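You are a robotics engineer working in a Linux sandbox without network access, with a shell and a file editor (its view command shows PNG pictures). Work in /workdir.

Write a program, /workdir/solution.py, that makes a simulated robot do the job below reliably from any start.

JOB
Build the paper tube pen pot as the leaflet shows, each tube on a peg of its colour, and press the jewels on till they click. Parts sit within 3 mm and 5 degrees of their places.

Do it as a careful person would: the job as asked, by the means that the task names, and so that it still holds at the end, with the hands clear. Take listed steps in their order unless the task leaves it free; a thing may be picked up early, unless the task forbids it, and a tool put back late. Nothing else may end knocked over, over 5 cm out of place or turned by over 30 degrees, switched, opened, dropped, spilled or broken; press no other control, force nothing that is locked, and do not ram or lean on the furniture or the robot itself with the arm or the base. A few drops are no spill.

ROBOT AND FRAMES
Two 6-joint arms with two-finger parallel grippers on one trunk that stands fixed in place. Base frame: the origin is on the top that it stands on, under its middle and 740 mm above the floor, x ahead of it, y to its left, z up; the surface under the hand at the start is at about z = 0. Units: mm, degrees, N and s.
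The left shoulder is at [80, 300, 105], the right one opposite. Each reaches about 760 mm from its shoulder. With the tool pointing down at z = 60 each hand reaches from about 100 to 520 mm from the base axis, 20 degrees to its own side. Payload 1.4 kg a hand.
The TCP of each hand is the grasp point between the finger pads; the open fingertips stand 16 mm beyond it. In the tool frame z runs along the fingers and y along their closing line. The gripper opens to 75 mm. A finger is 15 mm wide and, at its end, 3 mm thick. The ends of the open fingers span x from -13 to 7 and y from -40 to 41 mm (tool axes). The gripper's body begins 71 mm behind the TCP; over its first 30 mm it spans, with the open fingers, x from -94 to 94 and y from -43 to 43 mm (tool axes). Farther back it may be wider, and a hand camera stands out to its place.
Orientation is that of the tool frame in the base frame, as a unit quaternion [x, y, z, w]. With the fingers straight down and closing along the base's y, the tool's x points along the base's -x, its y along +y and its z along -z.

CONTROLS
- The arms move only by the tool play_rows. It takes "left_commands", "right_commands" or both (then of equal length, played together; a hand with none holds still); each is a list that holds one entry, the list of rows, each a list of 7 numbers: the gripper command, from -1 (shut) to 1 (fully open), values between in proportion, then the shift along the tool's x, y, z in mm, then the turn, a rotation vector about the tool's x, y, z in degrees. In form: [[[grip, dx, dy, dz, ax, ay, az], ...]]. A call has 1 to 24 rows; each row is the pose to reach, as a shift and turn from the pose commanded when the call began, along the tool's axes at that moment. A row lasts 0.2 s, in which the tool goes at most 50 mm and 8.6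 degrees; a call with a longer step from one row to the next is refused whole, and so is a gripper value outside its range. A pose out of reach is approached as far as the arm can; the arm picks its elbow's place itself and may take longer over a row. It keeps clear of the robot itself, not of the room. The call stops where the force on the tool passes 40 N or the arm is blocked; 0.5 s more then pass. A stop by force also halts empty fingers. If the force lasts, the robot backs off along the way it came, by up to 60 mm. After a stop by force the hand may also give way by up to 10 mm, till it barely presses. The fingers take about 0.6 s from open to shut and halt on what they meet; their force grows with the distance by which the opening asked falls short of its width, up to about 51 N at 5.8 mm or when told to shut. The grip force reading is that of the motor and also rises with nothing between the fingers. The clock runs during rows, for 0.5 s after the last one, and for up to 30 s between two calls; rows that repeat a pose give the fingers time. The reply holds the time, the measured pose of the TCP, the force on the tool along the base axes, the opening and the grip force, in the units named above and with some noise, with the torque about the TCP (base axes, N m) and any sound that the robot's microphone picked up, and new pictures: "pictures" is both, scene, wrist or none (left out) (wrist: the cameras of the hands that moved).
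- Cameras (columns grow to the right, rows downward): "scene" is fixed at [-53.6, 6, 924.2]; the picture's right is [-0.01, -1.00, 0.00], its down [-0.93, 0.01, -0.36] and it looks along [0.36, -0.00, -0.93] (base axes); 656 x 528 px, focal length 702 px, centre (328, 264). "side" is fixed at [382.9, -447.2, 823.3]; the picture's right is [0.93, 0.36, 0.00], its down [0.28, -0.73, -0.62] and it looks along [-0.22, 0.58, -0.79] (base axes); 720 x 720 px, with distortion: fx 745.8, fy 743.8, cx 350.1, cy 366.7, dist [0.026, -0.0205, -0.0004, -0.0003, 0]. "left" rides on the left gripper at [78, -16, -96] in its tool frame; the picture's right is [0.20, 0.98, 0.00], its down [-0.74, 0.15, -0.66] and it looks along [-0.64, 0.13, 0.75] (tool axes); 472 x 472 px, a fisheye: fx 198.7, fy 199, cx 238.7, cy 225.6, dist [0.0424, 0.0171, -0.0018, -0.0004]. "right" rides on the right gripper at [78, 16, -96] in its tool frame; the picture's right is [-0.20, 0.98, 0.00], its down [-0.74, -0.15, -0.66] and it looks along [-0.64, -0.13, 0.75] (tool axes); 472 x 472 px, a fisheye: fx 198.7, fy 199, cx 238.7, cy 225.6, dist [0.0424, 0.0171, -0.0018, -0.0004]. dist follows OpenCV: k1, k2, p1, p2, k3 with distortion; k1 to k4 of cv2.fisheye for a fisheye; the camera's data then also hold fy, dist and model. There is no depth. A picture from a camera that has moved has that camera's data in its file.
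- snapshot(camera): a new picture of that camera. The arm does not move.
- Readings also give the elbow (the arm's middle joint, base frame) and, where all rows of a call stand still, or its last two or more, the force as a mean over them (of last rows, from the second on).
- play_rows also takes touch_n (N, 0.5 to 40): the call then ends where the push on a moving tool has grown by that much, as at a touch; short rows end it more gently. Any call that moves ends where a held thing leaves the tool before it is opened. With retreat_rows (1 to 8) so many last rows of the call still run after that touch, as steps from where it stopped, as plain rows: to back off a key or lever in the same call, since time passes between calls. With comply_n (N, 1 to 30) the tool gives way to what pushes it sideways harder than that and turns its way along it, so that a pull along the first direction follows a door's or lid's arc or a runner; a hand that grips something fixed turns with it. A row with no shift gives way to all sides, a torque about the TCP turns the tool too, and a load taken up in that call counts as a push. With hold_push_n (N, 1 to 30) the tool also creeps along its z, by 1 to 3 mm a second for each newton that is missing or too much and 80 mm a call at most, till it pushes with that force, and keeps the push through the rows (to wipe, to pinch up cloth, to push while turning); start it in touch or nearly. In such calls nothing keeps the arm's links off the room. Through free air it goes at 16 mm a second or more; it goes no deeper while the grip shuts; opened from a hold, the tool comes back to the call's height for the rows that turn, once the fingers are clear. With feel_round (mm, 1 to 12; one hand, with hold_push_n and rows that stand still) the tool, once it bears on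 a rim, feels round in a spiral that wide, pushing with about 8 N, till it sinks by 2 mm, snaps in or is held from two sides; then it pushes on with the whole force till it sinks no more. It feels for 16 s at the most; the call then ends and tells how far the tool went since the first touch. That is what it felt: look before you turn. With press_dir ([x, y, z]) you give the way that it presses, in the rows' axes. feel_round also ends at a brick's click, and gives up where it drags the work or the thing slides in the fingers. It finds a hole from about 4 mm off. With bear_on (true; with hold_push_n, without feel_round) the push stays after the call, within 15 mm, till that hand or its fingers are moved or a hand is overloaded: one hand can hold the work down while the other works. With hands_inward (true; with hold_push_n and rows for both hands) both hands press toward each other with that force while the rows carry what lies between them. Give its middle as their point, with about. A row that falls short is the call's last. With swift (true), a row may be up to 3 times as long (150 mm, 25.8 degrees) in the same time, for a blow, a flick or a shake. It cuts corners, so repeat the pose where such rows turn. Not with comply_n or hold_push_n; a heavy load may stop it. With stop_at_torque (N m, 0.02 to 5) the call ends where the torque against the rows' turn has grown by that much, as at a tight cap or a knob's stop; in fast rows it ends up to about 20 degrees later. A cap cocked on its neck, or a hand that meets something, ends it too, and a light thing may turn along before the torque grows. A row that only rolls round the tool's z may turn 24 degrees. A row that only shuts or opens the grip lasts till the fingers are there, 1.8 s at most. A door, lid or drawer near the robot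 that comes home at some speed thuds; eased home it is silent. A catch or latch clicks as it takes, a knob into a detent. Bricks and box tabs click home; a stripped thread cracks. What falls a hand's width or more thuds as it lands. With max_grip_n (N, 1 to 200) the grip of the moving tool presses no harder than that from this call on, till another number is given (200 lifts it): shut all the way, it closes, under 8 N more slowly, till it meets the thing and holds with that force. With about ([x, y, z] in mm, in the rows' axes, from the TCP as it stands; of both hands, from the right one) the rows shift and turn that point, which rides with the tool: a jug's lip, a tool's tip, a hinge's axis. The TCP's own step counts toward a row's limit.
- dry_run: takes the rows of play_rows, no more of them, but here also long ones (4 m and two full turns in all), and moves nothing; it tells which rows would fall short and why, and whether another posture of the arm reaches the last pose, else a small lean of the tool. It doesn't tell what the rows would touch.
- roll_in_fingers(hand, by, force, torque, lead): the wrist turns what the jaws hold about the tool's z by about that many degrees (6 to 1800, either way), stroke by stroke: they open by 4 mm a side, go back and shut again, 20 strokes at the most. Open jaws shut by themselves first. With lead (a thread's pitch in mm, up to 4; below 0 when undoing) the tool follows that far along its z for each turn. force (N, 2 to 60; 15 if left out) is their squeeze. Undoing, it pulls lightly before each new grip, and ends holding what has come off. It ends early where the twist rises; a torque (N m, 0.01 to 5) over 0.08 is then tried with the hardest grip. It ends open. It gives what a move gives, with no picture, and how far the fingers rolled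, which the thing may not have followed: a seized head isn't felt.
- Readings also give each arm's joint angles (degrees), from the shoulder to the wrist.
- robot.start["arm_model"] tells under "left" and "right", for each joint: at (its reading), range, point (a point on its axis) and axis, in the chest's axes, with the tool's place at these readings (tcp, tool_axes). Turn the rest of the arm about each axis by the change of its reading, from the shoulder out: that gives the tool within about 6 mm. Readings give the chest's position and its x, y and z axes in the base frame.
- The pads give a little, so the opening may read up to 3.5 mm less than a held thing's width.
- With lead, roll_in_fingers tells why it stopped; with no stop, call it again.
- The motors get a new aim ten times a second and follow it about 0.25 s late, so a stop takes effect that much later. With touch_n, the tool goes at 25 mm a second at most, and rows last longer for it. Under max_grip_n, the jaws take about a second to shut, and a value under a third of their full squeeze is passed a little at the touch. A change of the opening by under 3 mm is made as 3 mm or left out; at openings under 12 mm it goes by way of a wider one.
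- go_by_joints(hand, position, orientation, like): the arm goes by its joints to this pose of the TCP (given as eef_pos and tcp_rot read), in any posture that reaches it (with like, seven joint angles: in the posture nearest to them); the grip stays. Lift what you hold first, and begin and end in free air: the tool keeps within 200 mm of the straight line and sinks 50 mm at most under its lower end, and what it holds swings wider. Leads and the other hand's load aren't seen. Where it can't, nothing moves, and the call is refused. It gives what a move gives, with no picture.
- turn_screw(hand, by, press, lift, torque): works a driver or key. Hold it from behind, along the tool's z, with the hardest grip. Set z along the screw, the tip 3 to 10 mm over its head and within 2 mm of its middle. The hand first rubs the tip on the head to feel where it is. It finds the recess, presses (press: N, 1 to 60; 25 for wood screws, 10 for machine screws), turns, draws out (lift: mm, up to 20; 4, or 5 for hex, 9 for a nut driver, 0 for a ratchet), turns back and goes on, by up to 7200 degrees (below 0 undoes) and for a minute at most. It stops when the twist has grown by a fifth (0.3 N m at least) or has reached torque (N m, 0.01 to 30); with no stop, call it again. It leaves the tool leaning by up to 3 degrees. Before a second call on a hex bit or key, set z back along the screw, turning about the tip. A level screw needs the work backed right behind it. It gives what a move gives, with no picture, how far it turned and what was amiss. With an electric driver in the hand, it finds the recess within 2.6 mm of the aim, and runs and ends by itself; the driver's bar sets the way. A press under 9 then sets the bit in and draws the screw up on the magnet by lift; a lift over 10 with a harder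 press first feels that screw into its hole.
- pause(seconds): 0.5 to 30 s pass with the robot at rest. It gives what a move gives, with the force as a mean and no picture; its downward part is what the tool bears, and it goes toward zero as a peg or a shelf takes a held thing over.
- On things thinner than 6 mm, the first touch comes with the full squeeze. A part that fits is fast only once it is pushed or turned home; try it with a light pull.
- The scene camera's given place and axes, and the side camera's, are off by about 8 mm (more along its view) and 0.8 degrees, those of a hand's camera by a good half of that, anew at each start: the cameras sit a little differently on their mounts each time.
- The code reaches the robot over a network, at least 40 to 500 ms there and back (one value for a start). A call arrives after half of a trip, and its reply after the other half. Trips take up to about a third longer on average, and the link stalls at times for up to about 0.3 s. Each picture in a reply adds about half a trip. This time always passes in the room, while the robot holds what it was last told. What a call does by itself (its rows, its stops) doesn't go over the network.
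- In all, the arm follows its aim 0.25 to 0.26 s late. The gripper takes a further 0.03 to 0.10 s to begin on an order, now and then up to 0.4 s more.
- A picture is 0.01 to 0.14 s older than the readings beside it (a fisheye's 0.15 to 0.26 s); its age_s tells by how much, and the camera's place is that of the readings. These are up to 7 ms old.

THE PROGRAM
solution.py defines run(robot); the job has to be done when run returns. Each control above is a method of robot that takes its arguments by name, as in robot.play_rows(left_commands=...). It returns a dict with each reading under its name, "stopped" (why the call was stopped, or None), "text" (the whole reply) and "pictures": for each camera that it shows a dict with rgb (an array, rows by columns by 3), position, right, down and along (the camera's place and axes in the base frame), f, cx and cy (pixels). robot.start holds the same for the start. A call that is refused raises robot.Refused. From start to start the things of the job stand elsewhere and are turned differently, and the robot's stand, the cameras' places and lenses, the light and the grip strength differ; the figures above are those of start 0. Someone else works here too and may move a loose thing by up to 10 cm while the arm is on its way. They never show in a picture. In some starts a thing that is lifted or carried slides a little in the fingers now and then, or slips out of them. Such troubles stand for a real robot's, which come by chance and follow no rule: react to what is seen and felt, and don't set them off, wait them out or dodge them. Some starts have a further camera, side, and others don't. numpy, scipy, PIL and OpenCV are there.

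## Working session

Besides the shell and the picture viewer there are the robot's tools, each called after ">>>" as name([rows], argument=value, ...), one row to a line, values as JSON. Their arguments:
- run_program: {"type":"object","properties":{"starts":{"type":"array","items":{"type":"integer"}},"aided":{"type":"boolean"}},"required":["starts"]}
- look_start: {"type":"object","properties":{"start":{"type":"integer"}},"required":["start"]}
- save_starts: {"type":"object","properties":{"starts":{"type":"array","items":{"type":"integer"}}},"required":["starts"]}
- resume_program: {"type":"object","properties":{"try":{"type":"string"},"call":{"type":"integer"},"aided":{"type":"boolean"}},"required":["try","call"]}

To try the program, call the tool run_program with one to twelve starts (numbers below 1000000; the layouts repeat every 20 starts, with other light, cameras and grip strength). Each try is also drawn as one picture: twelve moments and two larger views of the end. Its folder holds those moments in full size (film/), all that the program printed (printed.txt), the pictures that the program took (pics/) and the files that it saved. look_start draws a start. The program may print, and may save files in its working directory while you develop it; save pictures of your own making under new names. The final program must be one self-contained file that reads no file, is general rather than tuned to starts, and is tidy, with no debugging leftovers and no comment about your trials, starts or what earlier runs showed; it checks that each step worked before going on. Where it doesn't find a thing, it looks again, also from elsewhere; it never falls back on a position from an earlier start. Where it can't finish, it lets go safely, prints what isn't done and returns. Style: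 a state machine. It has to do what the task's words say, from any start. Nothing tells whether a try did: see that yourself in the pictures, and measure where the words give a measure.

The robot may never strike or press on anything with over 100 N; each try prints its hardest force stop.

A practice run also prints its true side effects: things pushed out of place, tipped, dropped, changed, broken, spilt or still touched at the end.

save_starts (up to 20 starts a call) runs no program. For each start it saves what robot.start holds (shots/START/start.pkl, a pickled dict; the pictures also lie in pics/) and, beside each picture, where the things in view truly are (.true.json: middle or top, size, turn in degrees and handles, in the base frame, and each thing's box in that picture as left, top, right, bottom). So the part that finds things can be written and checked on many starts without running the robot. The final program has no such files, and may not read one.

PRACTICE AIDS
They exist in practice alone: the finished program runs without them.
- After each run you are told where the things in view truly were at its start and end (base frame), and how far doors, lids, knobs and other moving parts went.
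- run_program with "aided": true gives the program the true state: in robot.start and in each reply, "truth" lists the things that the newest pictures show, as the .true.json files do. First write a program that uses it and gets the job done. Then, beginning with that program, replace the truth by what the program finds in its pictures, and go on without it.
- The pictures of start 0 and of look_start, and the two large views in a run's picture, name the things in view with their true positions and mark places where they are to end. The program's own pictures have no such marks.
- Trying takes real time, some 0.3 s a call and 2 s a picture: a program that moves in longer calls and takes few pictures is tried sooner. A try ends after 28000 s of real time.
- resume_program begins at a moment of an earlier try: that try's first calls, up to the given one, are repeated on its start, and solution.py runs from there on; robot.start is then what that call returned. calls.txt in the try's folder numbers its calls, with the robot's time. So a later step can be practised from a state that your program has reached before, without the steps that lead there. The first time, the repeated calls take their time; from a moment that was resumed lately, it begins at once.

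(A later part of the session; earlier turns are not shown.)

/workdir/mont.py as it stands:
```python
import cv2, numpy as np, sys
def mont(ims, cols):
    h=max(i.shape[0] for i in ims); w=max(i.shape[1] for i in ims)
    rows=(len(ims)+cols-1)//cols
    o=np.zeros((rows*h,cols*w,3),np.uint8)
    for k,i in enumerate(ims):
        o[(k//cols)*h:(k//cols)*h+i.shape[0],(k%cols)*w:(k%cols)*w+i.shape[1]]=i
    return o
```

```bash
cd /workdir && cat p3_parts.py p4_space.py p6_job.py
```

```text
# ---------------------------------------------------------------- parts (own frame: origin under the middle, z up)

def hoop(radius, z, count, facing=None, eye=None):
    """Points and directions along a level circle; facing +1 or -1 keeps the half toward or away from the eye."""
    points = circle(radius, z, count)
    both = np.stack([points, np.cross(UP, points) / radius], 1)
    return both if facing is None else both[facing * points[:, :2] @ unit(eye[:2]) > 0.15 * radius]


def stretch(a, b, count):
    a, b = np.asarray(a, float), np.asarray(b, float)
    return np.stack([a + (np.arange(count)[:, None] + 0.5) / count * (b - a), np.tile(unit(b - a), (count, 1))], 1)


def flanks(radius, low, high, count, eye):
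    """The two sides of an upright cylinder's outline."""
    far = length(eye[:2])
    if far < 1.3 * radius:
        return np.zeros((0, 2, 3))
    angles = np.arctan2(eye[1], eye[0]) + np.array([1, -1]) * np.arccos(radius / far)
    feet = radius * np.stack([np.cos(angles), np.sin(angles), 0 * angles], -1)
    return np.vstack([stretch(p + low * UP, p + high * UP, count) for p in feet])


def with_radius(points, radius):
    return np.c_[points, np.full(len(points), radius)]


def post(a, b, radius, top):
    return [*a[:2], *b[:2], radius, top]


def grips(pitches, spot, depth, heading=0.0):
    """Tool poses at these pitches, the pads centred on spot and their lowest corner depth below it."""
    pitches = np.asarray(pitches, float)
    tip = np.stack([0.5 * depth * (np.tan(np.radians(pitches)) - np.tan(np.radians(41 - pitches))), 0 * pitches,
                    5.5 * np.sin(np.radians(pitches)) - depth], -1)
    axes = tool_axes(0 * pitches, pitches)
    return pose(spot) @ spun(heading) @ pose(tip - axes @ FINGERTIP, axes)


class Part:
    """A piece of the kit, and how it is handled.

    grips: tool poses that hold it; turns: angles about its axis that change nothing; width: between the pads;
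    opening, squeeze: of the fingers; lift, drop: heights of the straight way up from its stand and down to its place;
    free: which shifts and turns a hand's picture tells where it stands; play: how much it may stir in the fingers.
    """

    ridge, free = False, np.array([1, 1, 0, 0, 0, 0])
    play = np.array([0.7, 0.5, 0.7, 0.6, 1, 0.5])
    slides = nudges(x=span(9, 1.5), z=np.arange(-4.5, 13, 1.5), ry=span(24, 1.5))

    def __init__(self, place, colour=None):
        self.pose, self.colour, self.placed = place, colour, False

    @property
    def spot(self):
        return self.pose[:3, 3]

    @property
    def tilt(self):
        return np.degrees(np.arccos(np.clip(self.pose[2, 2], -1, 1)))

    def posts(self):
        return [post(p, p, r, p[2] + r) for p, r in zip(apply(self.pose, self.balls[:, :3]), self.balls[:, 3])]


class Base(Part):
    name, ridge, free = "base", True, np.array([1, 1, 0, 0, 0, 1])

    def outline(self, eye):
        corners = circle(PEARLS * 2 ** 0.5, PEARL_Z - MAT_Z, 4, 45)
        return np.vstack([stretch(a, b, 47) for a, b in zip(corners, np.roll(corners, 1, 0))])

    def pegs(self):
        return apply(self.pose, circle(PEG_RING, BASE_Z - MAT_Z, 12, 15))

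    def posts(self):
        corners = apply(self.pose, circle(30 * 2 ** 0.5, 0, 4, 45))
        stops = apply(self.pose @ spun(np.arange(0, 360, 90.0)), [[66, -16, 0], [66, 16, 0]])
        return ([post(a, b, 31, BASE_Z) for a, b in zip(corners, np.roll(corners, 1, 0))]
                + [post(a, b, 8, BASE_Z - 2) for a, b in stops]
                + [post(p, p, 7, PEG_Z) for p in self.pegs()]
                + [post(*apply(self.pose, [[0, -20, 0], [0, 20, 0]]), 7, SLOT_Z)])


class Tube(Part):
    name, width, opening, squeeze, high = "tube", 2 * TUBE_R, 36.0, 12.0, TUBE_LEN
    grips = grips([14, 22, 30, 38, 46, 6], [0, 0, TUBE_LEN - 8], 8.5)
    turns, lift, drop = np.arange(0, 360, 15.0), (0, 20, 55, 102), (20, 45, 100)
    balls = np.vstack([with_radius(grid([0], [0], np.linspace(TUBE_R, TUBE_LEN - TUBE_R, 9)), TUBE_R),
                       with_radius(circle(TUBE_R - 2, 2, 8), 2)])

    def outline(self, eye):
        top = [hoop(TUBE_R, TUBE_LEN, 24), hoop(TUBE_BORE, TUBE_LEN, 20)] if eye[2] > TUBE_LEN else [
            hoop(TUBE_R, TUBE_LEN, 40, 1, eye)]
        foot = [hoop(TUBE_R, 0, 40, 1, eye)] if eye[2] > 0 else [hoop(TUBE_R, 0, 24), hoop(TUBE_BORE, 0, 20)]
        return np.vstack(top + foot + [flanks(TUBE_R, 2, TUBE_LEN - 2, 24, eye)])

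    def posts(self):
        a, b = apply(self.pose, [[0, 0, 0], [0, 0, TUBE_LEN]])
        return [post(a, b, TUBE_R, max(a[2], b[2]) + TUBE_R * np.sin(np.radians(self.tilt)))]


class Rim(Part):
    name, width, opening, squeeze, high = "rim", 26.5, 44.0, 40.0, RIM_HIGH + STUD_HIGH
    grips = np.vstack([spun(a) @ grips([14, 22, 30, 38, 6], [39.5, 0, RIM_HIGH], 14.0, h)
                       for a in (0.0, 30.0, 60.0) for h in (90.0, -90.0)])
    turns, lift, drop = np.arange(0, 360, 90.0), (0, 14, 40, 80, 128), (0, 15, 36)
    free, play = np.array([1, 1, 0.5, 0, 0, 0]), np.array([1, 0.5, 1, 3, 3, 3])
    slides = nudges(x=span(6, 2), z=span(6, 2), rx=span(20, 2.5), ry=span(15, 3))
    balls = np.vstack([with_radius(circle(RIM_R - 3, RIM_HIGH - 4, 36), 6), with_radius(circle(29, 3, 24), 3)])

    def outline(self, eye):
        return np.vstack([hoop(RIM_R, RIM_HIGH, 72), hoop(RIM_HOLE, RIM_HIGH, 60)])

    def studs(self):
        return apply(self.pose, circle(STUD_RING, RIM_HIGH, 4, 45))

    def posts(self):
        ring = apply(self.pose, circle(40, RIM_HIGH, 16))
        return [post(a, b, 12.5, max(a[2], b[2])) for a, b in zip(ring, np.roll(ring, 1, 0))]


class Divider(Part):
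    name, width, opening, squeeze, high = "divider", CARD_THICK, 22.0, 40.0, CARD_LEN
    grips = grips([22, 30, 38, 46, 54, 14], [0, 0, CARD_LEN - 9], 9.0, 90.0)
    turns, lift, drop = np.array([0, 180.0]), (0, 25, 55), (0, 30, 70, 110)
    free = np.array([1, 0, 0, 0, 0, 1])
    balls = with_radius(grid([0], np.linspace(-22, 22, 6), np.linspace(3, CARD_LEN - 3, 12)), 3)

    def outline(self, eye):
        front, y, top = np.sign(eye[0]) * CARD_THICK / 2, CARD_HALF, CARD_LEN
        sides = [stretch([x, s * y, 4], [x, s * y, top - 4], 30)
                 for s in (1, -1) for x in [-front if s * eye[1] > y else front]]
        return np.vstack(sides + [stretch([x, 4 - y, z], [x, y - 4, z], 16) for x, z in ((-front, top), (front, 0))])

    def posts(self):
        if self.tilt > 20:
            return super().posts()
        ends = apply(self.pose, grid([0], [-CARD_HALF + 1, CARD_HALF - 1], [CARD_LEN]))
        return [post(*ends, 2, ends[:, 2].max())]


class Jewel(Part):
    name, width, opening, squeeze, high = "jewel", 2 * JEWEL_R, 32.0, 45.0, JEWEL_HIGH
    grips = grips([14, 22, 30, 38, 6], [0, 0, 7], 5.0)
    turns, lift, drop = np.arange(0, 360, 15.0), (0, 14, 40, 80, 130), (0, 14, 36)
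    balls = np.vstack([[0, 0, 8, 8.5], with_radius(circle(JEWEL_R - 3, 3, 8), 3)])

    def outline(self, eye):
        return np.vstack([hoop(JEWEL_R, 0, 36, 1, eye), flanks(JEWEL_R, 0, JEWEL_COLLAR, 4, eye),
                          hoop(JEWEL_R - 0.7, JEWEL_COLLAR, 30, 1, eye), hoop(JEWEL_TABLE, JEWEL_HIGH, 20, -1, eye)])

    def posts(self):
        middle = apply(self.pose, [0, 0, 8])
        return [post(middle, middle, JEWEL_R + 0.5, middle[2] + 8)]


# ---------------------------------------------------------------- free space

def finger_at(z):
    return np.interp(z, FINGER[:, 0], FINGER[:, 1]), np.interp(z, FINGER[:, 0], FINGER[:, 2])


def hand_balls(opening, camera):
    """The hand as balls (x, y, z, radius) in the tool's frame: finely, and in a few big ones."""
    fine = []
    for z in (16, 11, 6, 1, -4, -10, -16, -23, -30, -38, -46, -54):
        back, thick = finger_at(z)
        xs = np.linspace(back, FINGER_FRONT, int((FINGER_FRONT - back) / (5.0 if z > -12 else 9.0)) + 2)
        faces = [s * (opening / 2 + t) for s in (1, -1) for t in (0, thick)]
        fine.append(grid(xs, faces, [z], [np.clip(-z / 12, 0, 3)]))
    wide = max(43.0, opening / 2 + 28) - 9
    fine.append(grid(np.linspace(-85, -1, 7), np.linspace(-wide, wide, 7), [-65], [14]))
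    big = np.array([[-43, 0, -100, 42], [-43, 0, -135, 40], [*camera + [5, 0, -3], 25]]
                   + [[*k * camera + (1 - k) * np.array([-12, 0, -125]), 12] for k in (0.2, 0.4, 0.6, 0.8)])
    coarse = [grid([-78, -8], [-wide + 5, 0, wide - 5], [-62], [22]), grid([-6], [-opening / 2, opening / 2], [0], [18])]
    return np.vstack(fine + [big]), np.vstack(coarse + [big])


def link_balls(links):
    """An arm as balls, from its links' points: foot and upper arm (8), then forearm and wrist."""
    foot, shoulder, elbow, end, wrist, knuckle = np.moveaxis(links, -2, 0)
    balls = [(foot, 46)] + [(shoulder + k * (elbow - shoulder), r)
                            for k, r in zip(np.linspace(0, 1, 7), (46, 40, 38, 38, 38, 46, 52))]
    balls += [(elbow + k * (end - elbow), 48) for k in np.linspace(0.2, 1, 5)] + [(wrist, 45), (knuckle, 42)]
    return np.stack([np.concatenate([p, np.full(p.shape[:-1] + (1,), r)], -1) for p, r in balls], -2)


def carried(tools, balls):
    places = apply(tools, balls[:, :3])
    return np.concatenate([places, np.broadcast_to(balls[:, 3:], places.shape[:-1] + (1,))], -1)


def between(a, b):
    """The least gap between two sets of balls, for each of a stack of them."""
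    a, b = a[..., :, None, :], b[..., None, :, :]
    return (length(a[..., :3] - b[..., :3]) - a[..., 3] - b[..., 3]).min((-1, -2))


def post_gaps(points, posts):
    """The distance to the nearest post. A post stands on a stretch: (u, v, u, v, radius, top)."""
    points = points.astype(np.float32)
    out = np.full(points.shape[:-1], 99.0, np.float32)
    for u0, v0, u1, v1, radius, top in np.float32(posts):
        near = ((points[..., 2] < top + 70) & (np.abs(points[..., 0] - (u0 + u1) / 2) < abs(u1 - u0) / 2 + radius + 70)
                & (np.abs(points[..., 1] - (v0 + v1) / 2) < abs(v1 - v0) / 2 + radius + 70))
        u, v, z = (points[near] - np.float32([u0, v0, top])).T
        k = np.clip((u * (u1 - u0) + v * (v1 - v0)) / ((u1 - u0) ** 2 + (v1 - v0) ** 2 + 1e-6), 0, 1)
        aside = np.hypot(u - k * (u1 - u0), v - k * (v1 - v0)) - radius
        out[near] = np.minimum(out[near], np.hypot(np.maximum(aside, 0), np.maximum(z, 0))
                               + np.minimum(np.maximum(aside, z), 0))
    return out


class Space:
    """What one arm has to keep clear of, with what it holds."""

    def __init__(self, arm, other, posts, opening, load=None):
        self.arm, self.posts = arm, posts
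        self.fine, self.coarse = hand_balls(opening, arm.mount[:3, 3])
        self.load = np.zeros((0, 4)) if load is None else load
        self.trunk = inverse(arm.mat)[:2, 3]
        self.sideways = max(ELBOW_ROOM, abs(arm.foot[1]) + 95)
        self.other = np.vstack([link_balls(other.posture(other.tool[None])[2][0]),
                                carried(other.tool, hand_balls(other.opening, other.mount[:3, 3])[1])])

    def clearance(self, tools):
        """The least gap in mm for each tool pose, less a margin to the robot itself; and the joints' room."""
        room, _, links = self.arm.posture(tools)
        out = np.full(len(tools), -99.0)
        fit = room > -15
        if fit.any():
            tools, links = tools[fit], link_balls(links[fit])
            hand = carried(tools, np.vstack([self.coarse, self.load[::3]]))
            balls = np.concatenate([carried(tools, np.vstack([self.fine, self.load])), links[:, 4:]], 1)
            slope = np.radians(LEAFLET_SLOPE)
            leaflet = (LEAFLET_U - balls[..., 0]) * np.sin(slope) + balls[..., 2] * np.cos(slope)
            things = np.minimum.reduce([post_gaps(balls[..., :3], self.posts), leaflet, WALL_U - balls[..., 0],
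                                        balls[..., 2] - MAT_Z + 3, self.sideways - np.abs(balls[..., 1])])
            whole = np.concatenate([hand, links[:, 3:]], 1)
            trunk = post_gaps(whole[..., :3], [[*self.trunk, *self.trunk, r, top] for r, top in ((52, 115), (24, 900))])
            body = np.minimum.reduce([between(hand, links[:, :8]), between(whole, self.other) - 12,
                                      (trunk - whole[..., 3]).min(1) - 6])
            out[fit] = np.minimum((things - balls[..., 3]).min(1), body - 6)
        return out, room

    def cost(self, tools, margin):
        """How ill each pose suits the arm and its camera; infinite if it is out of reach or nearer than margin."""
        gaps, room = self.clearance(tools)
        roll = self.arm.posture(tools)[1]
        eyes = tools @ self.arm.mount
        rays = unit(grid(np.linspace(-1.2, 1.2, 7), [-1.6, -1.0, -0.6, -0.3], [1]))
        floor = eyes[:, None, :3, 3] + GridMarks.hits(eyes[:, :3, 3], eyes[:, :3, :3], rays)
        blind = np.maximum(0.4 - on_open_mat(floor, 10).mean(1), 0)
        cost = (np.clip(1 - (gaps - margin) / 10, 0, 1) ** 2 * 3 + np.clip(1 - room / 12, 0, 1) ** 2 * 3
                + (roll / 90) ** 2 + 8 * blind)
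        return np.where((gaps >= margin) & (room > 2.5), cost, np.inf)

    def _polar(self, tool):
        d = tool[:3, 3] - self.arm.foot * [1, 1, 0]
        swing = self.arm.ahead + wrap(np.degrees(np.arctan2(d[1], d[0])) - self.arm.ahead)
        own = Rotation.from_matrix(turn(-swing * UP) @ tool[:3, :3] @ DOWN)
        return np.r_[swing, np.hypot(d[0], d[1]), d[2], own.as_euler("ZYX", degrees=True)]

    def tools_at(self, polar):
        """Tool poses from (swing, reach, height, heading off the swing, minus pitch, lean)."""
        swing = spun(polar[:, 0])
        own = pose(polar[:, [1, 1, 2]] * [1, 0, 1], Rotation.from_euler("ZYX", polar[:, 3:], degrees=True).as_matrix() @ DOWN)
        return shifted(swing @ own, self.arm.foot * [1, 1, 0])

    def _leg(self, a, b, step):
        size = np.abs(b - a) * [np.radians(max(a[1], b[1])), 1, 1, 2.2, 2.2, 2.2]
        count = int(max(length(size[:3]), length(size[3:])) / step) + 1
        return self.tools_at(a + np.arange(1, count + 1)[:, None] / count * (b - a))

    def route(self, goal, margin=8.0):
        """Tool poses that lead clear of everything from where the tool is to goal."""
        start, end = self._polar(self.arm.tool), self._polar(goal)
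        gaps, rooms = self.clearance(np.array([self.arm.tool, goal]))
        if rooms[1] < 0:
            raise Trouble("that place is out of reach")
        tight, cramped = np.minimum(gaps - 1, margin), min(rooms.min() - 0.5, 2)
        ways = [[start, end]]
        for rise, pitch in grid([0, 15, 30, 50, 75, 105], [0, 12, 24]):
            top = max(start[2], end[2]) + rise
            ways.append([start] + [np.r_[c[:2], top, c[3], c[4] - pitch, c[5]] for c in (start, end)] + [end])
        chance = np.random.default_rng(0)
        for spread in np.linspace(0.4, 1.6, 300):
            jolts = chance.normal(size=(3, 6)) * [8, 35, 35, 20, 10, 0] * spread + [0, 0, 25, 0, -8, 0]
            ways.append([start, start + jolts[0] * 0.6, (start + end) / 2 + jolts[1], end + jolts[2] * 0.6, end])
        for way in ways:
            for i, (a, b) in enumerate(zip(way[:-1], way[1:])):
                tools = self._leg(a, b, 9.0)
                need = np.full(len(tools), margin)
                for k, leg in ((0, 0), (1, len(way) - 2)):
                    if i == leg:
                        off = length(tools[:, :3, 3] - (self.arm.tool, goal)[k][:3, 3])
                        need = np.minimum(need, tight[k] + 0.4 * np.maximum(off - 30, 0))
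                gaps, rooms = self.clearance(tools)
                if (gaps < need).any() or rooms.min() < cramped:
                    break
            else:
                legs = [self._leg(a, b, 30.0) for a, b in zip(way[:-1], way[1:]) if np.abs(a - b).max() > 0.1]
                return [t for leg in legs for t in (*leg, leg[-1])]
        raise Trouble("there is no free way")


# ---------------------------------------------------------------- the job

class Cell:
    """The two arms and what is known of the kit."""

    def __init__(self, robot, mat, scene_pose):
        self.robot, self.scene_pose = robot, scene_pose
        self.arms = [Arm(robot, name, mat) for name in ("left", "right")]
        self.base, self.parts, self.fixtures = None, [], []

    def other(self, arm):
        return self.arms[arm is self.arms[0]]

    def posts(self, skip=()):
        if self.base is None:
            return [post([u, -200], [u, 200], 60, MAT_Z + CARD_LEN) for u in (-10, 100)]
        return self.fixtures + [p for part in [self.base] + self.parts if part not in skip for p in part.posts()]

    def space(self, arm, opening=None, skip=(), load=None):
        return Space(arm, self.other(arm), self.posts(skip), arm.opening if opening is None else opening, load)

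    def scene(self):
        view = View(self.robot.snapshot(camera="scene")["pictures"]["scene"]).at(self.scene_pose)
        found = GridMarks(view).best(view.eye[None], view.pose[None, :3, :3])
        return view if found is None else view.at(found[0])

    def travel(self, arm, goal, space=None, margin=8.0, **options):
        why = arm.go((space or self.space(arm)).route(goal, margin), **options)
        if why:
            raise Trouble(f"the {arm.name} arm was stopped on its way: {why}")

    def vantage(self, arm, spot, height=200.0, margin=12.0, shun=()):
        """A free pose from which the hand's camera looks down on spot, from another side than those in shun."""
        picks = grid([0, -40, 40], [0, -40, 40], np.arange(0, 360, 20), [12, 22, 34])
        tools = pose(np.c_[picks[:, :2] + spot[:2], np.full(len(picks), height)], tool_axes(picks[:, 2], picks[:, 3]))
        cost = self.space(arm).cost(tools, margin) + length(picks[:, :2]) / 40 + picks[:, 3] / 30
        for eye in shun:
            cost += 6 * np.exp(-(length((tools @ arm.mount)[:, :3, 3] - eye) / 90) ** 2)
        return tools[cost.argmin()] if np.isfinite(cost.min()) else None

    def park(self, arm):
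        """Take the arm as far from the work as it can go."""
        space = self.space(arm)
        picks = grid(arm.ahead + arm.side * np.arange(-120, 46, 15), [210, 250, 290], [215, 260], [0], [-20, -32], [0])
        tools = space.tools_at(picks)
        cost = space.cost(tools, 15.0) / 10 - length(tools[:, :2, 3] - [30, 0]) / 50 + picks[:, 1] / 60
        if np.isfinite(cost.min()) and length(tools[cost.argmin(), :3, 3] - arm.tool[:3, 3]) > 30:
            self.travel(arm, tools[cost.argmin()], space, 12.0, look=False)

    def look_over(self, arm):
        """Look over the arm's half of the mat; returns the pictures."""
        views = []
        for u, v in ((140, 140), (0, 170), (20, 30), (150, 20)):
            goal = self.vantage(arm, np.array([u, arm.side * v]), margin=25.0)
            if goal is not None:
                self.travel(arm, goal, margin=20.0, opening=75)
                views.append(arm.picture())
        return views

    def calibrate(self, arm):
        views = self.look_over(arm)
        if not views or not arm.calibrate(views):
            raise Trouble(f"the {arm.name} camera doesn't see its fingers")
        for view in views:
            arm.see(view)
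        return [arm.see(view) for view in views]
```

```bash
cd /workdir && cat p5_see.py dbg.py
```

```text
# ---------------------------------------------------------------- finding the parts

def redness(c):
    return np.clip((c[..., 0] - np.maximum(c[..., 1], 0.85 * c[..., 2]) * 1.45) / (0.25 * c[..., 0] + 8), 0, 1) * np.clip(
        (c[..., 2] + 4) / (c[..., 1] + 4) * 4 - 2.4, 0, 1)


def goldness(c):
    return np.clip((np.minimum(c[..., 0] * 1.2, c[..., 1]) - c[..., 2] * 1.55) / (0.2 * c[..., 1] + 6), 0, 1)


def purpleness(c):
    return np.clip((np.minimum(c[..., 0], c[..., 2] / 1.25) - c[..., 1] * 1.02) / (0.1 * c[..., 1] + 6), 0, 1)


def colour_name(samples):
    gold, purple = goldness(samples).mean(), purpleness(samples).mean()
    return "black" if max(gold, purple) < 0.25 else "gold" if gold > purple else "purple"


def hidden(view, points, posts=()):
    """Which points lie out of the picture, behind the camera's own hand or behind a post."""
    out = ~view.shows(view.project(points))
    way = points - view.eye
    far = length(way)[:, None]
    if view.tool is not None:
        reach = np.minimum(np.arange(70.0, 175.0, 2.5), far - 1.5)
        x, y, z = np.moveaxis(apply(inverse(view.tool), view.eye + reach[..., None] * (way / far)[:, None]), -1, 0)
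        back, thick = finger_at(z)
        across = np.abs(y) - view.opening / 2
        out |= ((z < 17) & (x > back - 1) & (x < FINGER_FRONT + 1)
                & (((across > 0) & (across < thick + 1.5)) | ((z < -52) & (np.abs(y) < 70)))).any(1)
    if len(posts):
        reach = np.minimum(np.arange(3.0, 200.0, 2.5), far)
        out |= (post_gaps(points[:, None] - reach[..., None] * (way / far)[:, None], posts) < 0.4).any(1)
    return out


def contour(part, place, view, posts):
    """The part's outline that the view shows: own points, and their normals in the picture."""
    lines = part.outline(apply(inverse(place), view.eye))
    lines = lines[~hidden(view, apply(place, lines[:, 0]), posts)]
    here, on = (view.project(apply(place, lines[:, 0] + k * lines[:, 1])) for k in (0, 0.1))
    return lines[:, 0], unit(on - here)[:, ::-1] * [1, -1]


def crispness(part, view, pixels, normals, wide=1.0):
    """How clearly the picture shows an edge (or a light ridge) across these pixels, from 0 to 1."""
    if part.ridge:
        a, b, mid = (sample(view.logs, pixels + s * normals).mean(-1) for s in (2.5, -2.5, 0))
        return np.clip((mid - np.maximum(a, b)) / 0.6, 0, 1)
    a, b, c, d = (sample(view.logs, pixels + s * wide * n) for n in (normals, normals[:, ::-1] * [1, -1]) for s in (1, -1))
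    return np.clip((length(a - b) - 0.7 * length(c - d)) / 0.3, 0, 1)


def rate(part, view, posts=()):
    """How well the part's outline, within a pixel or two, lies on the picture."""
    return fit(part, [view], np.array([0.7, 0.7, 0.7, 0, 0, 0]), posts=posts)[1]


def fit(part, views, spread, pivot=None, search=None, posts=()):
    """Lay the part's outline on the pictures; returns its pose and how well it lies, from 0 to 1.

    It may shift and turn by about spread (mm, degrees) along the axes of pivot; search lists such nudges to begin from.
    """
    pivot = part.pose if pivot is None else pivot
    own = inverse(pivot) @ part.pose

    def placed(x):
        return pivot @ nudged(np.eye(4), x) @ own

    x = np.zeros(6)
    if search is not None:
        rating, count = 0.0, 0
        for view in views:
            points, normals = contour(part, part.pose, view, posts)
            if len(points):
                rating += crispness(part, view, view.project(apply(placed(search), points)), normals, 1.3).sum(1)
                count += len(points)
        x = search[np.argmax(rating / max(count, 1) - 0.03 * length(search / (np.abs(search).max(0) + 1e-6)))]
    first, spread = x, np.maximum(spread, 1e-3)
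    steps = np.arange(-4, 4.1, 0.5)
    for width in (2.0, 1.5, 1.0, 0.8, 0.8):
        info, pull, shown = np.diag(spread ** -2.0), (first - x) / spread ** 2, []
        tries = placed(x + np.vstack([np.zeros(6), np.eye(6) * 0.01]))
        for view in views:
            points, normals = contour(part, tries[0], view, posts)
            if not len(points):
                continue
            pixels = view.project(apply(tries, points))
            slopes = ((pixels[1:] - pixels[0]) * normals).sum(-1).T / 0.01
            profile = sample(view.smooth, pixels[0][:, None] + steps[:, None] * normals[:, None])
            if part.ridge:
                signal = np.maximum(profile.mean(-1) - np.median(profile.mean(-1), 1)[:, None], 0)[:, 1:-1]
            else:
                signal = length(profile[:, 2:] - profile[:, :-2])
            peaks = (signal[:, 1:-1] >= signal[:, 2:]) & (signal[:, 1:-1] > signal[:, :-2])
            merit = peaks * np.sqrt(signal[:, 1:-1]) * np.exp(-(steps[2:-2] / width) ** 2 / 4)
            k, rows = merit.argmax(1) + 1, np.arange(len(points))
            before, peak, after = (signal[rows, k + i] for i in (-1, 0, 1))
            miss = steps[k + 1] + 0.25 * (after - before) / np.maximum(2 * peak - before - after, 1e-3)
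            strength = np.clip(peak / (0.15 * profile.mean((1, 2)) + 6) - 0.25, 0, 1) * (merit.max(1) > 0)
            weight = strength / (1 + (miss / (0.7 * width)) ** 2) ** 2 * (1.0 if view.sure else 0.1)
            info, pull = info + slopes.T * weight @ slopes, pull + slopes.T @ (weight * miss)
            shown.append(crispness(part, view, pixels[0], normals))
        if not shown:
            return part.pose, 0.0
        x = x + np.linalg.solve(info, pull)
    shown = np.concatenate(shown)
    return placed(x), shown.sum() / max(len(shown), 20)


class Level:
    """Pictures laid on a level plane over the mat, a mm to the pixel."""

    CORNER = np.array([MAT_U[0] - 20, MAT_V[0] - 20])
    SIZE = (int(LEAFLET_U - CORNER[0]), int(-2 * CORNER[1]))

    def __init__(self, views, z):
        self.z = z
        points = grid(*(c + np.arange(0, n + 3, 4) for c, n in zip(self.CORNER, self.SIZE)), [z])
        shape = (len(np.arange(0, self.SIZE[0] + 3, 4)), -1)
        fine = np.stack(np.meshgrid(*(np.arange(n) / 4 for n in self.SIZE), indexing="ij")[::-1], -1)
        self.images, self.weights = [], []
        for view in views:
            pixels = sample(np.float32(view.project(points).reshape(*shape, 2)), fine)
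            steep = (view.eye[2] - z) / length(points - view.eye)
            sharp = np.clip(view.focal[0] * steep / length(points - view.eye) - 0.3, 0, 1)
            self.images.append(sample(view.smooth, pixels))
            self.weights.append(sample(np.float32(sharp.reshape(shape)), fine) * view.shows(pixels)
                                * (sample(view.hand_mask(), pixels) == 0))

    @staticmethod
    def round(image, radius, count):
        """The image shifted to each of count points on a circle."""
        return np.array([cv2.warpAffine(image, np.float32([[1, 0, -v], [0, 1, -u]]), image.shape[1::-1],
                                        borderMode=cv2.BORDER_REPLICATE) for u, v, _ in circle(radius, 0, count)])

    def peaks(self, ratings, least, apart, weights=None):
        """The places where the pictures' mean rating peaks, the best first."""
        weights = np.array(self.weights if weights is None else weights)
        rating = np.float32((np.array(ratings) * weights).sum(0) / (weights.sum(0) + 0.1))
        found = []
        while rating.max() > least and len(found) < 30:
            at = np.unravel_index(rating.argmax(), rating.shape)
            found.append((np.r_[self.CORNER + at, self.z], rating.max()))
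            cv2.circle(rating, (int(at[1]), int(at[0])), apart, 0, -1)
        return found


def spot_tubes(views, top=MAT_Z + TUBE_LEN):
    """Where upright tubes may be: light rings round dark bores."""
    level, ratings = Level(views, top), []
    for image in level.images:
        light = np.log(image.max(2) + 8)
        rise = level.round(light, (TUBE_R + TUBE_BORE) / 2, 16) - level.round(light, TUBE_BORE - 2.5, 16)
        ratings.append(np.maximum(np.sort(np.clip(rise / 0.4, -1, 1), 0)[1:10].mean(0), 0))
    return level.peaks(ratings, 0.2, 16)


def spot_rims(views, top=MAT_Z + RIM_HIGH):
    """Where the rim may be: an even ring that stands out from what lies in and round it."""
    level, ratings, weights = Level(views, top), [], []
    for image, weight in zip(level.images, level.weights):
        logs, seen = np.log(cv2.GaussianBlur(image, (0, 0), 1) + 12), level.round(weight, 40, 16)
        edges = [length(level.round(logs, r + 2, 16) - level.round(logs, r - 2, 16)) for r in (RIM_HOLE, RIM_R + 2.5)]
        plate = level.round(np.float32(~is_mat_blue(image)), 34, 16) * level.round(np.float32(~is_mat_blue(image)), 47, 16)
        ratings.append((np.clip(np.minimum(*edges) / 0.3, 0, 1) * plate * seen).sum(0) / (seen.sum(0) + 1e-3))
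        weights.append(seen.mean(0) * ((seen > 0).mean(0) > 0.5))
    return level.peaks(ratings, 0.45, 40, weights)


def spot_jewels(views, foot=MAT_Z):
    """Where jewels may be: small red spots with no red round them."""
    level, ratings = Level(views, foot + 12), []
    for image in level.images:
        red = cv2.GaussianBlur(np.float32(redness(image)), (0, 0), 3)
        ratings.append(red - np.sort(level.round(red, 17, 12), 0)[-3])
    return level.peaks(ratings, 0.15, 15)


def spot_dividers(views):
    """Where the upright divider may be: gold at every height, also above the tubes."""
    levels = [Level(views, MAT_Z + CARD_LEN - k) for k in (6, 20, 45, 70)]
    gold = np.array([[goldness(image) for image in level.images] for level in levels]).min(0)
    weights = np.array([level.weights for level in levels]).min(0) > 0
    return levels[0].peaks([cv2.GaussianBlur(np.float32(g), (0, 0), 2) for g in gold], 0.3, 30, weights)


def refit(part, views, reach, posts=()):
    """Fit a part that stands on its own, within reach of where it is thought to be; returns how well it lies."""
    shifts = span(reach, max(1.0, reach / 8))
    search = np.unique(nudges(x=shifts, y=shifts, rz=span(4, 2)) * part.free, axis=0)
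    part.pose, quality = fit(part, views, 2 * part.free, search=search, posts=posts)
    return quality


def seen_colour(views, points, normals, posts=()):
    """The colour of a surface, from the pictures that face it."""
    samples = [view.colours(points[~hidden(view, points, posts) & ((unit(view.eye - points) * normals).sum(1) > 0.3)])
               for view in views]
    samples = np.vstack(samples)
    return colour_name(samples) if len(samples) > 5 else None


def tube_colour(tube, views, posts=()):
    sides = circle(1, 0, 16)
    points = np.vstack([circle((TUBE_R + TUBE_BORE) / 2, TUBE_LEN, 16)] + [TUBE_R * sides + z * UP for z in (84, 76)])
    normals = np.vstack([np.tile(UP, (16, 1)), sides, sides])
    return seen_colour(views, apply(tube.pose, points), normals @ tube.pose[:3, :3].T, posts)


def find_base(views):
    """The base with its pegs' colours, its slot along its own y; None if it isn't seen."""
    base = Base(pose([0, 0, MAT_Z]))
    quality = refit(base, views, 6)
    cap = np.vstack([circle(2, 0, 6), circle(4.5, -3, 12)]) + (PEG_Z - BASE_Z) * UP
    normals = unit(np.vstack([np.tile(UP, (6, 1)), circle(1, 0.5, 12)]))
    base.peg_colours = [seen_colour(views, peg + cap, normals) for peg in base.pegs()]
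    if base.peg_colours[0] == base.peg_colours[-1] == "gold":
        base.pose, base.peg_colours = base.pose @ spun(90.0), base.peg_colours[3:] + base.peg_colours[:3]
    return base if quality > 0.08 and all(base.peg_colours.count(c) == 4 for c in COLOURS) else None


def find_tubes(views, posts):
    """The tubes that stand beside the base."""
    tubes = []
    for spot, _ in spot_tubes(views):
        if np.abs(spot[:2]).max() > BASE_HALF and all(length((spot - t.spot)[:2]) > 19 for t in tubes):
            tube = Tube(pose(spot - TUBE_LEN * UP))
            before = posts + [p for t in tubes for p in t.posts()]
            quality = refit(tube, views, 2, before)
            tube.colour = tube_colour(tube, views, before)
            if quality > 0.66 and tube.colour:
                tubes.append(tube)
    return tubes


def find_rim(views, posts):
    for spot, _ in spot_rims(views):
        rim = Rim(pose(spot - RIM_HIGH * UP))
        if np.abs(spot[:2]).max() > BASE_HALF + 30 and refit(rim, views, 4, posts) > 0.55:
            turn_to_studs(rim, views)
            return rim
    return None


def find_divider(views, posts):
    for spot, _ in spot_dividers(views):
        card = Divider(pose([*spot[:2], MAT_Z]))
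        tries = []
        for angle in np.arange(0, 180, 15.0):
            card.pose = pose([*spot[:2], MAT_Z]) @ spun(angle)
            tries.append(fit(card, views, np.array([2, 2, 0, 0, 0, 3]), search=nudges(x=span(12, 2), y=span(26, 2)),
                             posts=posts))
        card.pose, quality = max(tries, key=lambda t: t[1])
        if quality > 0.55:
            return card
    return None


def find_jewels(views, posts):
    jewels = []
    for spot, _ in spot_jewels(views):
        jewel = Jewel(pose([*spot[:2], MAT_Z]))
        quality = refit(jewel, views, 4, posts)
        if quality > 0.4 and all(length(jewel.spot - other.spot) > 15 for other in jewels):
            jewels.append(jewel)
    return jewels


def turn_to_studs(rim, views, most=45.0, free=(0, 1, 2, 3), posts=()):
    """Turn the rim's pose about its axis so that its free studs lie on those in the pictures, if these show any."""
    angles = span(most, 0.25)
    studs = circle(STUD_RING, RIM_HIGH + 2, 4, 45)[list(free)]
    patch = np.vstack([[0, 0, 0], circle(1.2, 0, 6), circle(2.4, 0, 8)])
    rating, count = np.zeros(len(angles)), np.zeros(len(angles))
    for view in views:
        places = apply(rim.pose @ spun(angles), studs)
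        seen = ~hidden(view, places.reshape(-1, 3), posts).reshape(places.shape[:2])
        on, by = (view.colours(places[:, :, None] + k @ rim.pose[:3, :3].T) for k in (patch, circle(7, -2, 8)))
        yellow = [np.log((c[..., 0] + c[..., 1] + 20) / (2 * c[..., 2] + 20)) for c in (on, by)]
        rating += (np.clip(yellow[0].mean(-1) - np.median(yellow[1], -1), -0.2, 1) * seen).sum(1)
        count += seen.sum(1)
    rating /= np.maximum(count, 1) + 0.5
    near = np.abs(angles - angles[rating.argmax()]) < 6
    weight = np.maximum(rating - 0.5 * rating.max(), 0) * near + 1e-9
    if rating.max() > 0.12:
        rim.pose = rim.pose @ spun(angles @ weight / weight.sum())
    return rating.max()
import cv2, json, pickle, numpy as np
from mont import mont
np.set_printoptions(suppress=True,linewidth=200,precision=2)
def load(f):
    d=json.load(open(f+'.json')); d['rgb']=cv2.imread(f+'.png')[...,::-1].copy(); return d
def save(f,rgb): cv2.imwrite(f,np.ascontiguousarray(np.clip(rgb,0,255).astype(np.uint8)[...,::-1]))
def big(v,sc=2,gam=.75): return (255*(np.clip(cv2.resize(v.rgb,None,fx=sc,fy=sc,interpolation=cv2.INTER_CUBIC),0,255)/255)**gam).astype(np.uint8)
def dots(im,uv,col,sc=2,r=0):
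    for p in np.reshape(uv,(-1,2)):
        if np.isfinite(p).all() and abs(p).max()<3000: cv2.circle(im,tuple(np.round((p+.5)*sc-.5).astype(int).tolist()),r,col,-1 if r==0 else 1)
def ortho(v,u0,u1,v0,v1,z,res):
    X,Y=np.meshgrid(np.arange(u1,u0,-res),np.arange(v1,v0,-res),indexing='ij')
    uv=v.project(np.stack([X,Y,np.full(X.shape,z,float)],-1)).astype(np.float32)
    return np.clip(cv2.remap(v.rgb,uv[...,0],uv[...,1],cv2.INTER_CUBIC),0,255).astype(np.uint8)
def label(im,t): cv2.putText(im,str(t),(5,20),0,.6,(255,0,0),2); return im
def start(s): return pickle.load(open(f'/workdir/shots/{s}/start.pkl','rb'))
def truth(s):
    import glob; th={}
    for f in glob.glob(f'/workdir/shots/{s}/pics/*.true.json'):
        for t in json.load(open(f))['things']: th[(t['name'],tuple(t['centre']))]=t
    return list(th.values())
def tri(obs):
    A=np.zeros((3,3));b=np.zeros(3);R=[]
    for v,p in obs:
        d=v.own_rays(np.array(p,float))@v.pose[:3,:3].T; P=np.eye(3)-np.outer(d,d); A+=P; b+=P@v.eye; R.append((P,v.eye))
    x=np.linalg.solve(A,b); return x,[round(float(np.linalg.norm(P@(x-e))),1) for P,e in R]
def loadlog(f):
    import pot
    L=pickle.load(open(f,'rb')); out=[]
    for l in L:
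        v=l[1]; v.rgb=(v.rgb if v.rgb.ndim==3 else cv2.imdecode(v.rgb,1)).astype(np.float32); v.smooth=cv2.GaussianBlur(v.rgb,(0,0),.6); v.logs=np.log(v.smooth+12)
        if not hasattr(v,'tool'): v.tool,v.opening,v.sure=l[2],l[3],True
        v.tag=l[0]; v.extra=l[4:] ; out.append(v)
    return out
def scene(s):
    import pot
    v=pot.View(start(s)['pictures']['scene']); m,e=pot.find_mat(v); return v.at(e),m
def show(v,parts,c=None,sc=4,w=500,posts=(),gam=.7):
    import pot
    im=big(v,sc,gam)
    for p in parts:
        pts,_=pot.contour(p,p.pose,v,posts); dots(im,v.project(pot.apply(p.pose,pts)),(0,255,0),sc,1)
        if p.name=='rim': dots(im,v.project(p.studs()+[0,0,2]),(255,0,0),sc,2)
    if c is None: c=pot.apply(parts[0].pose,parts[0].balls[:,:3]).mean(0) if hasattr(parts[0],'balls') else parts[0].spot
    p=(v.project(c)*sc).astype(int); x0=np.clip(p[0]-w//2,0,max(0,im.shape[1]-w)); y0=np.clip(p[1]-w//2,0,max(0,im.shape[0]-w))
    return label(im[y0:y0+w,x0:x0+w].copy(),getattr(v,'tag',''))
def plot(series,xr,yr,w=300,h=220,title=''):
    im=np.full((h,w,3),255,np.uint8)
    f=lambda x,y:(int((x-xr[0])/(xr[1]-xr[0])*w),int(h-(y-yr[0])/(yr[1]-yr[0])*h))
    cv2.line(im,f(xr[0],0),f(xr[1],0),(180,180,180)); cv2.line(im,f(0,yr[0]),f(0,yr[1]),(180,180,180)); cv2.rectangle(im,(0,0),(w-1,h-1),(0,0,0))
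    for (X,Y),c in zip(series,[(220,0,0),(0,0,220),(0,150,0),(200,120,0)]*5):
        for x,y in zip(X,Y):
            if np.isfinite(x+y): cv2.circle(im,f(np.clip(x,*xr),np.clip(y,*yr)),2,c,-1)
    cv2.putText(im,title,(3,14),0,.45,(0,0,0)); return im
def rd(r,n):
    import pot
    return pot.pose(r[n+'_eef_pos'],pot.Rotation.from_quat(r[n+'_tcp_rot']).as_matrix())
```

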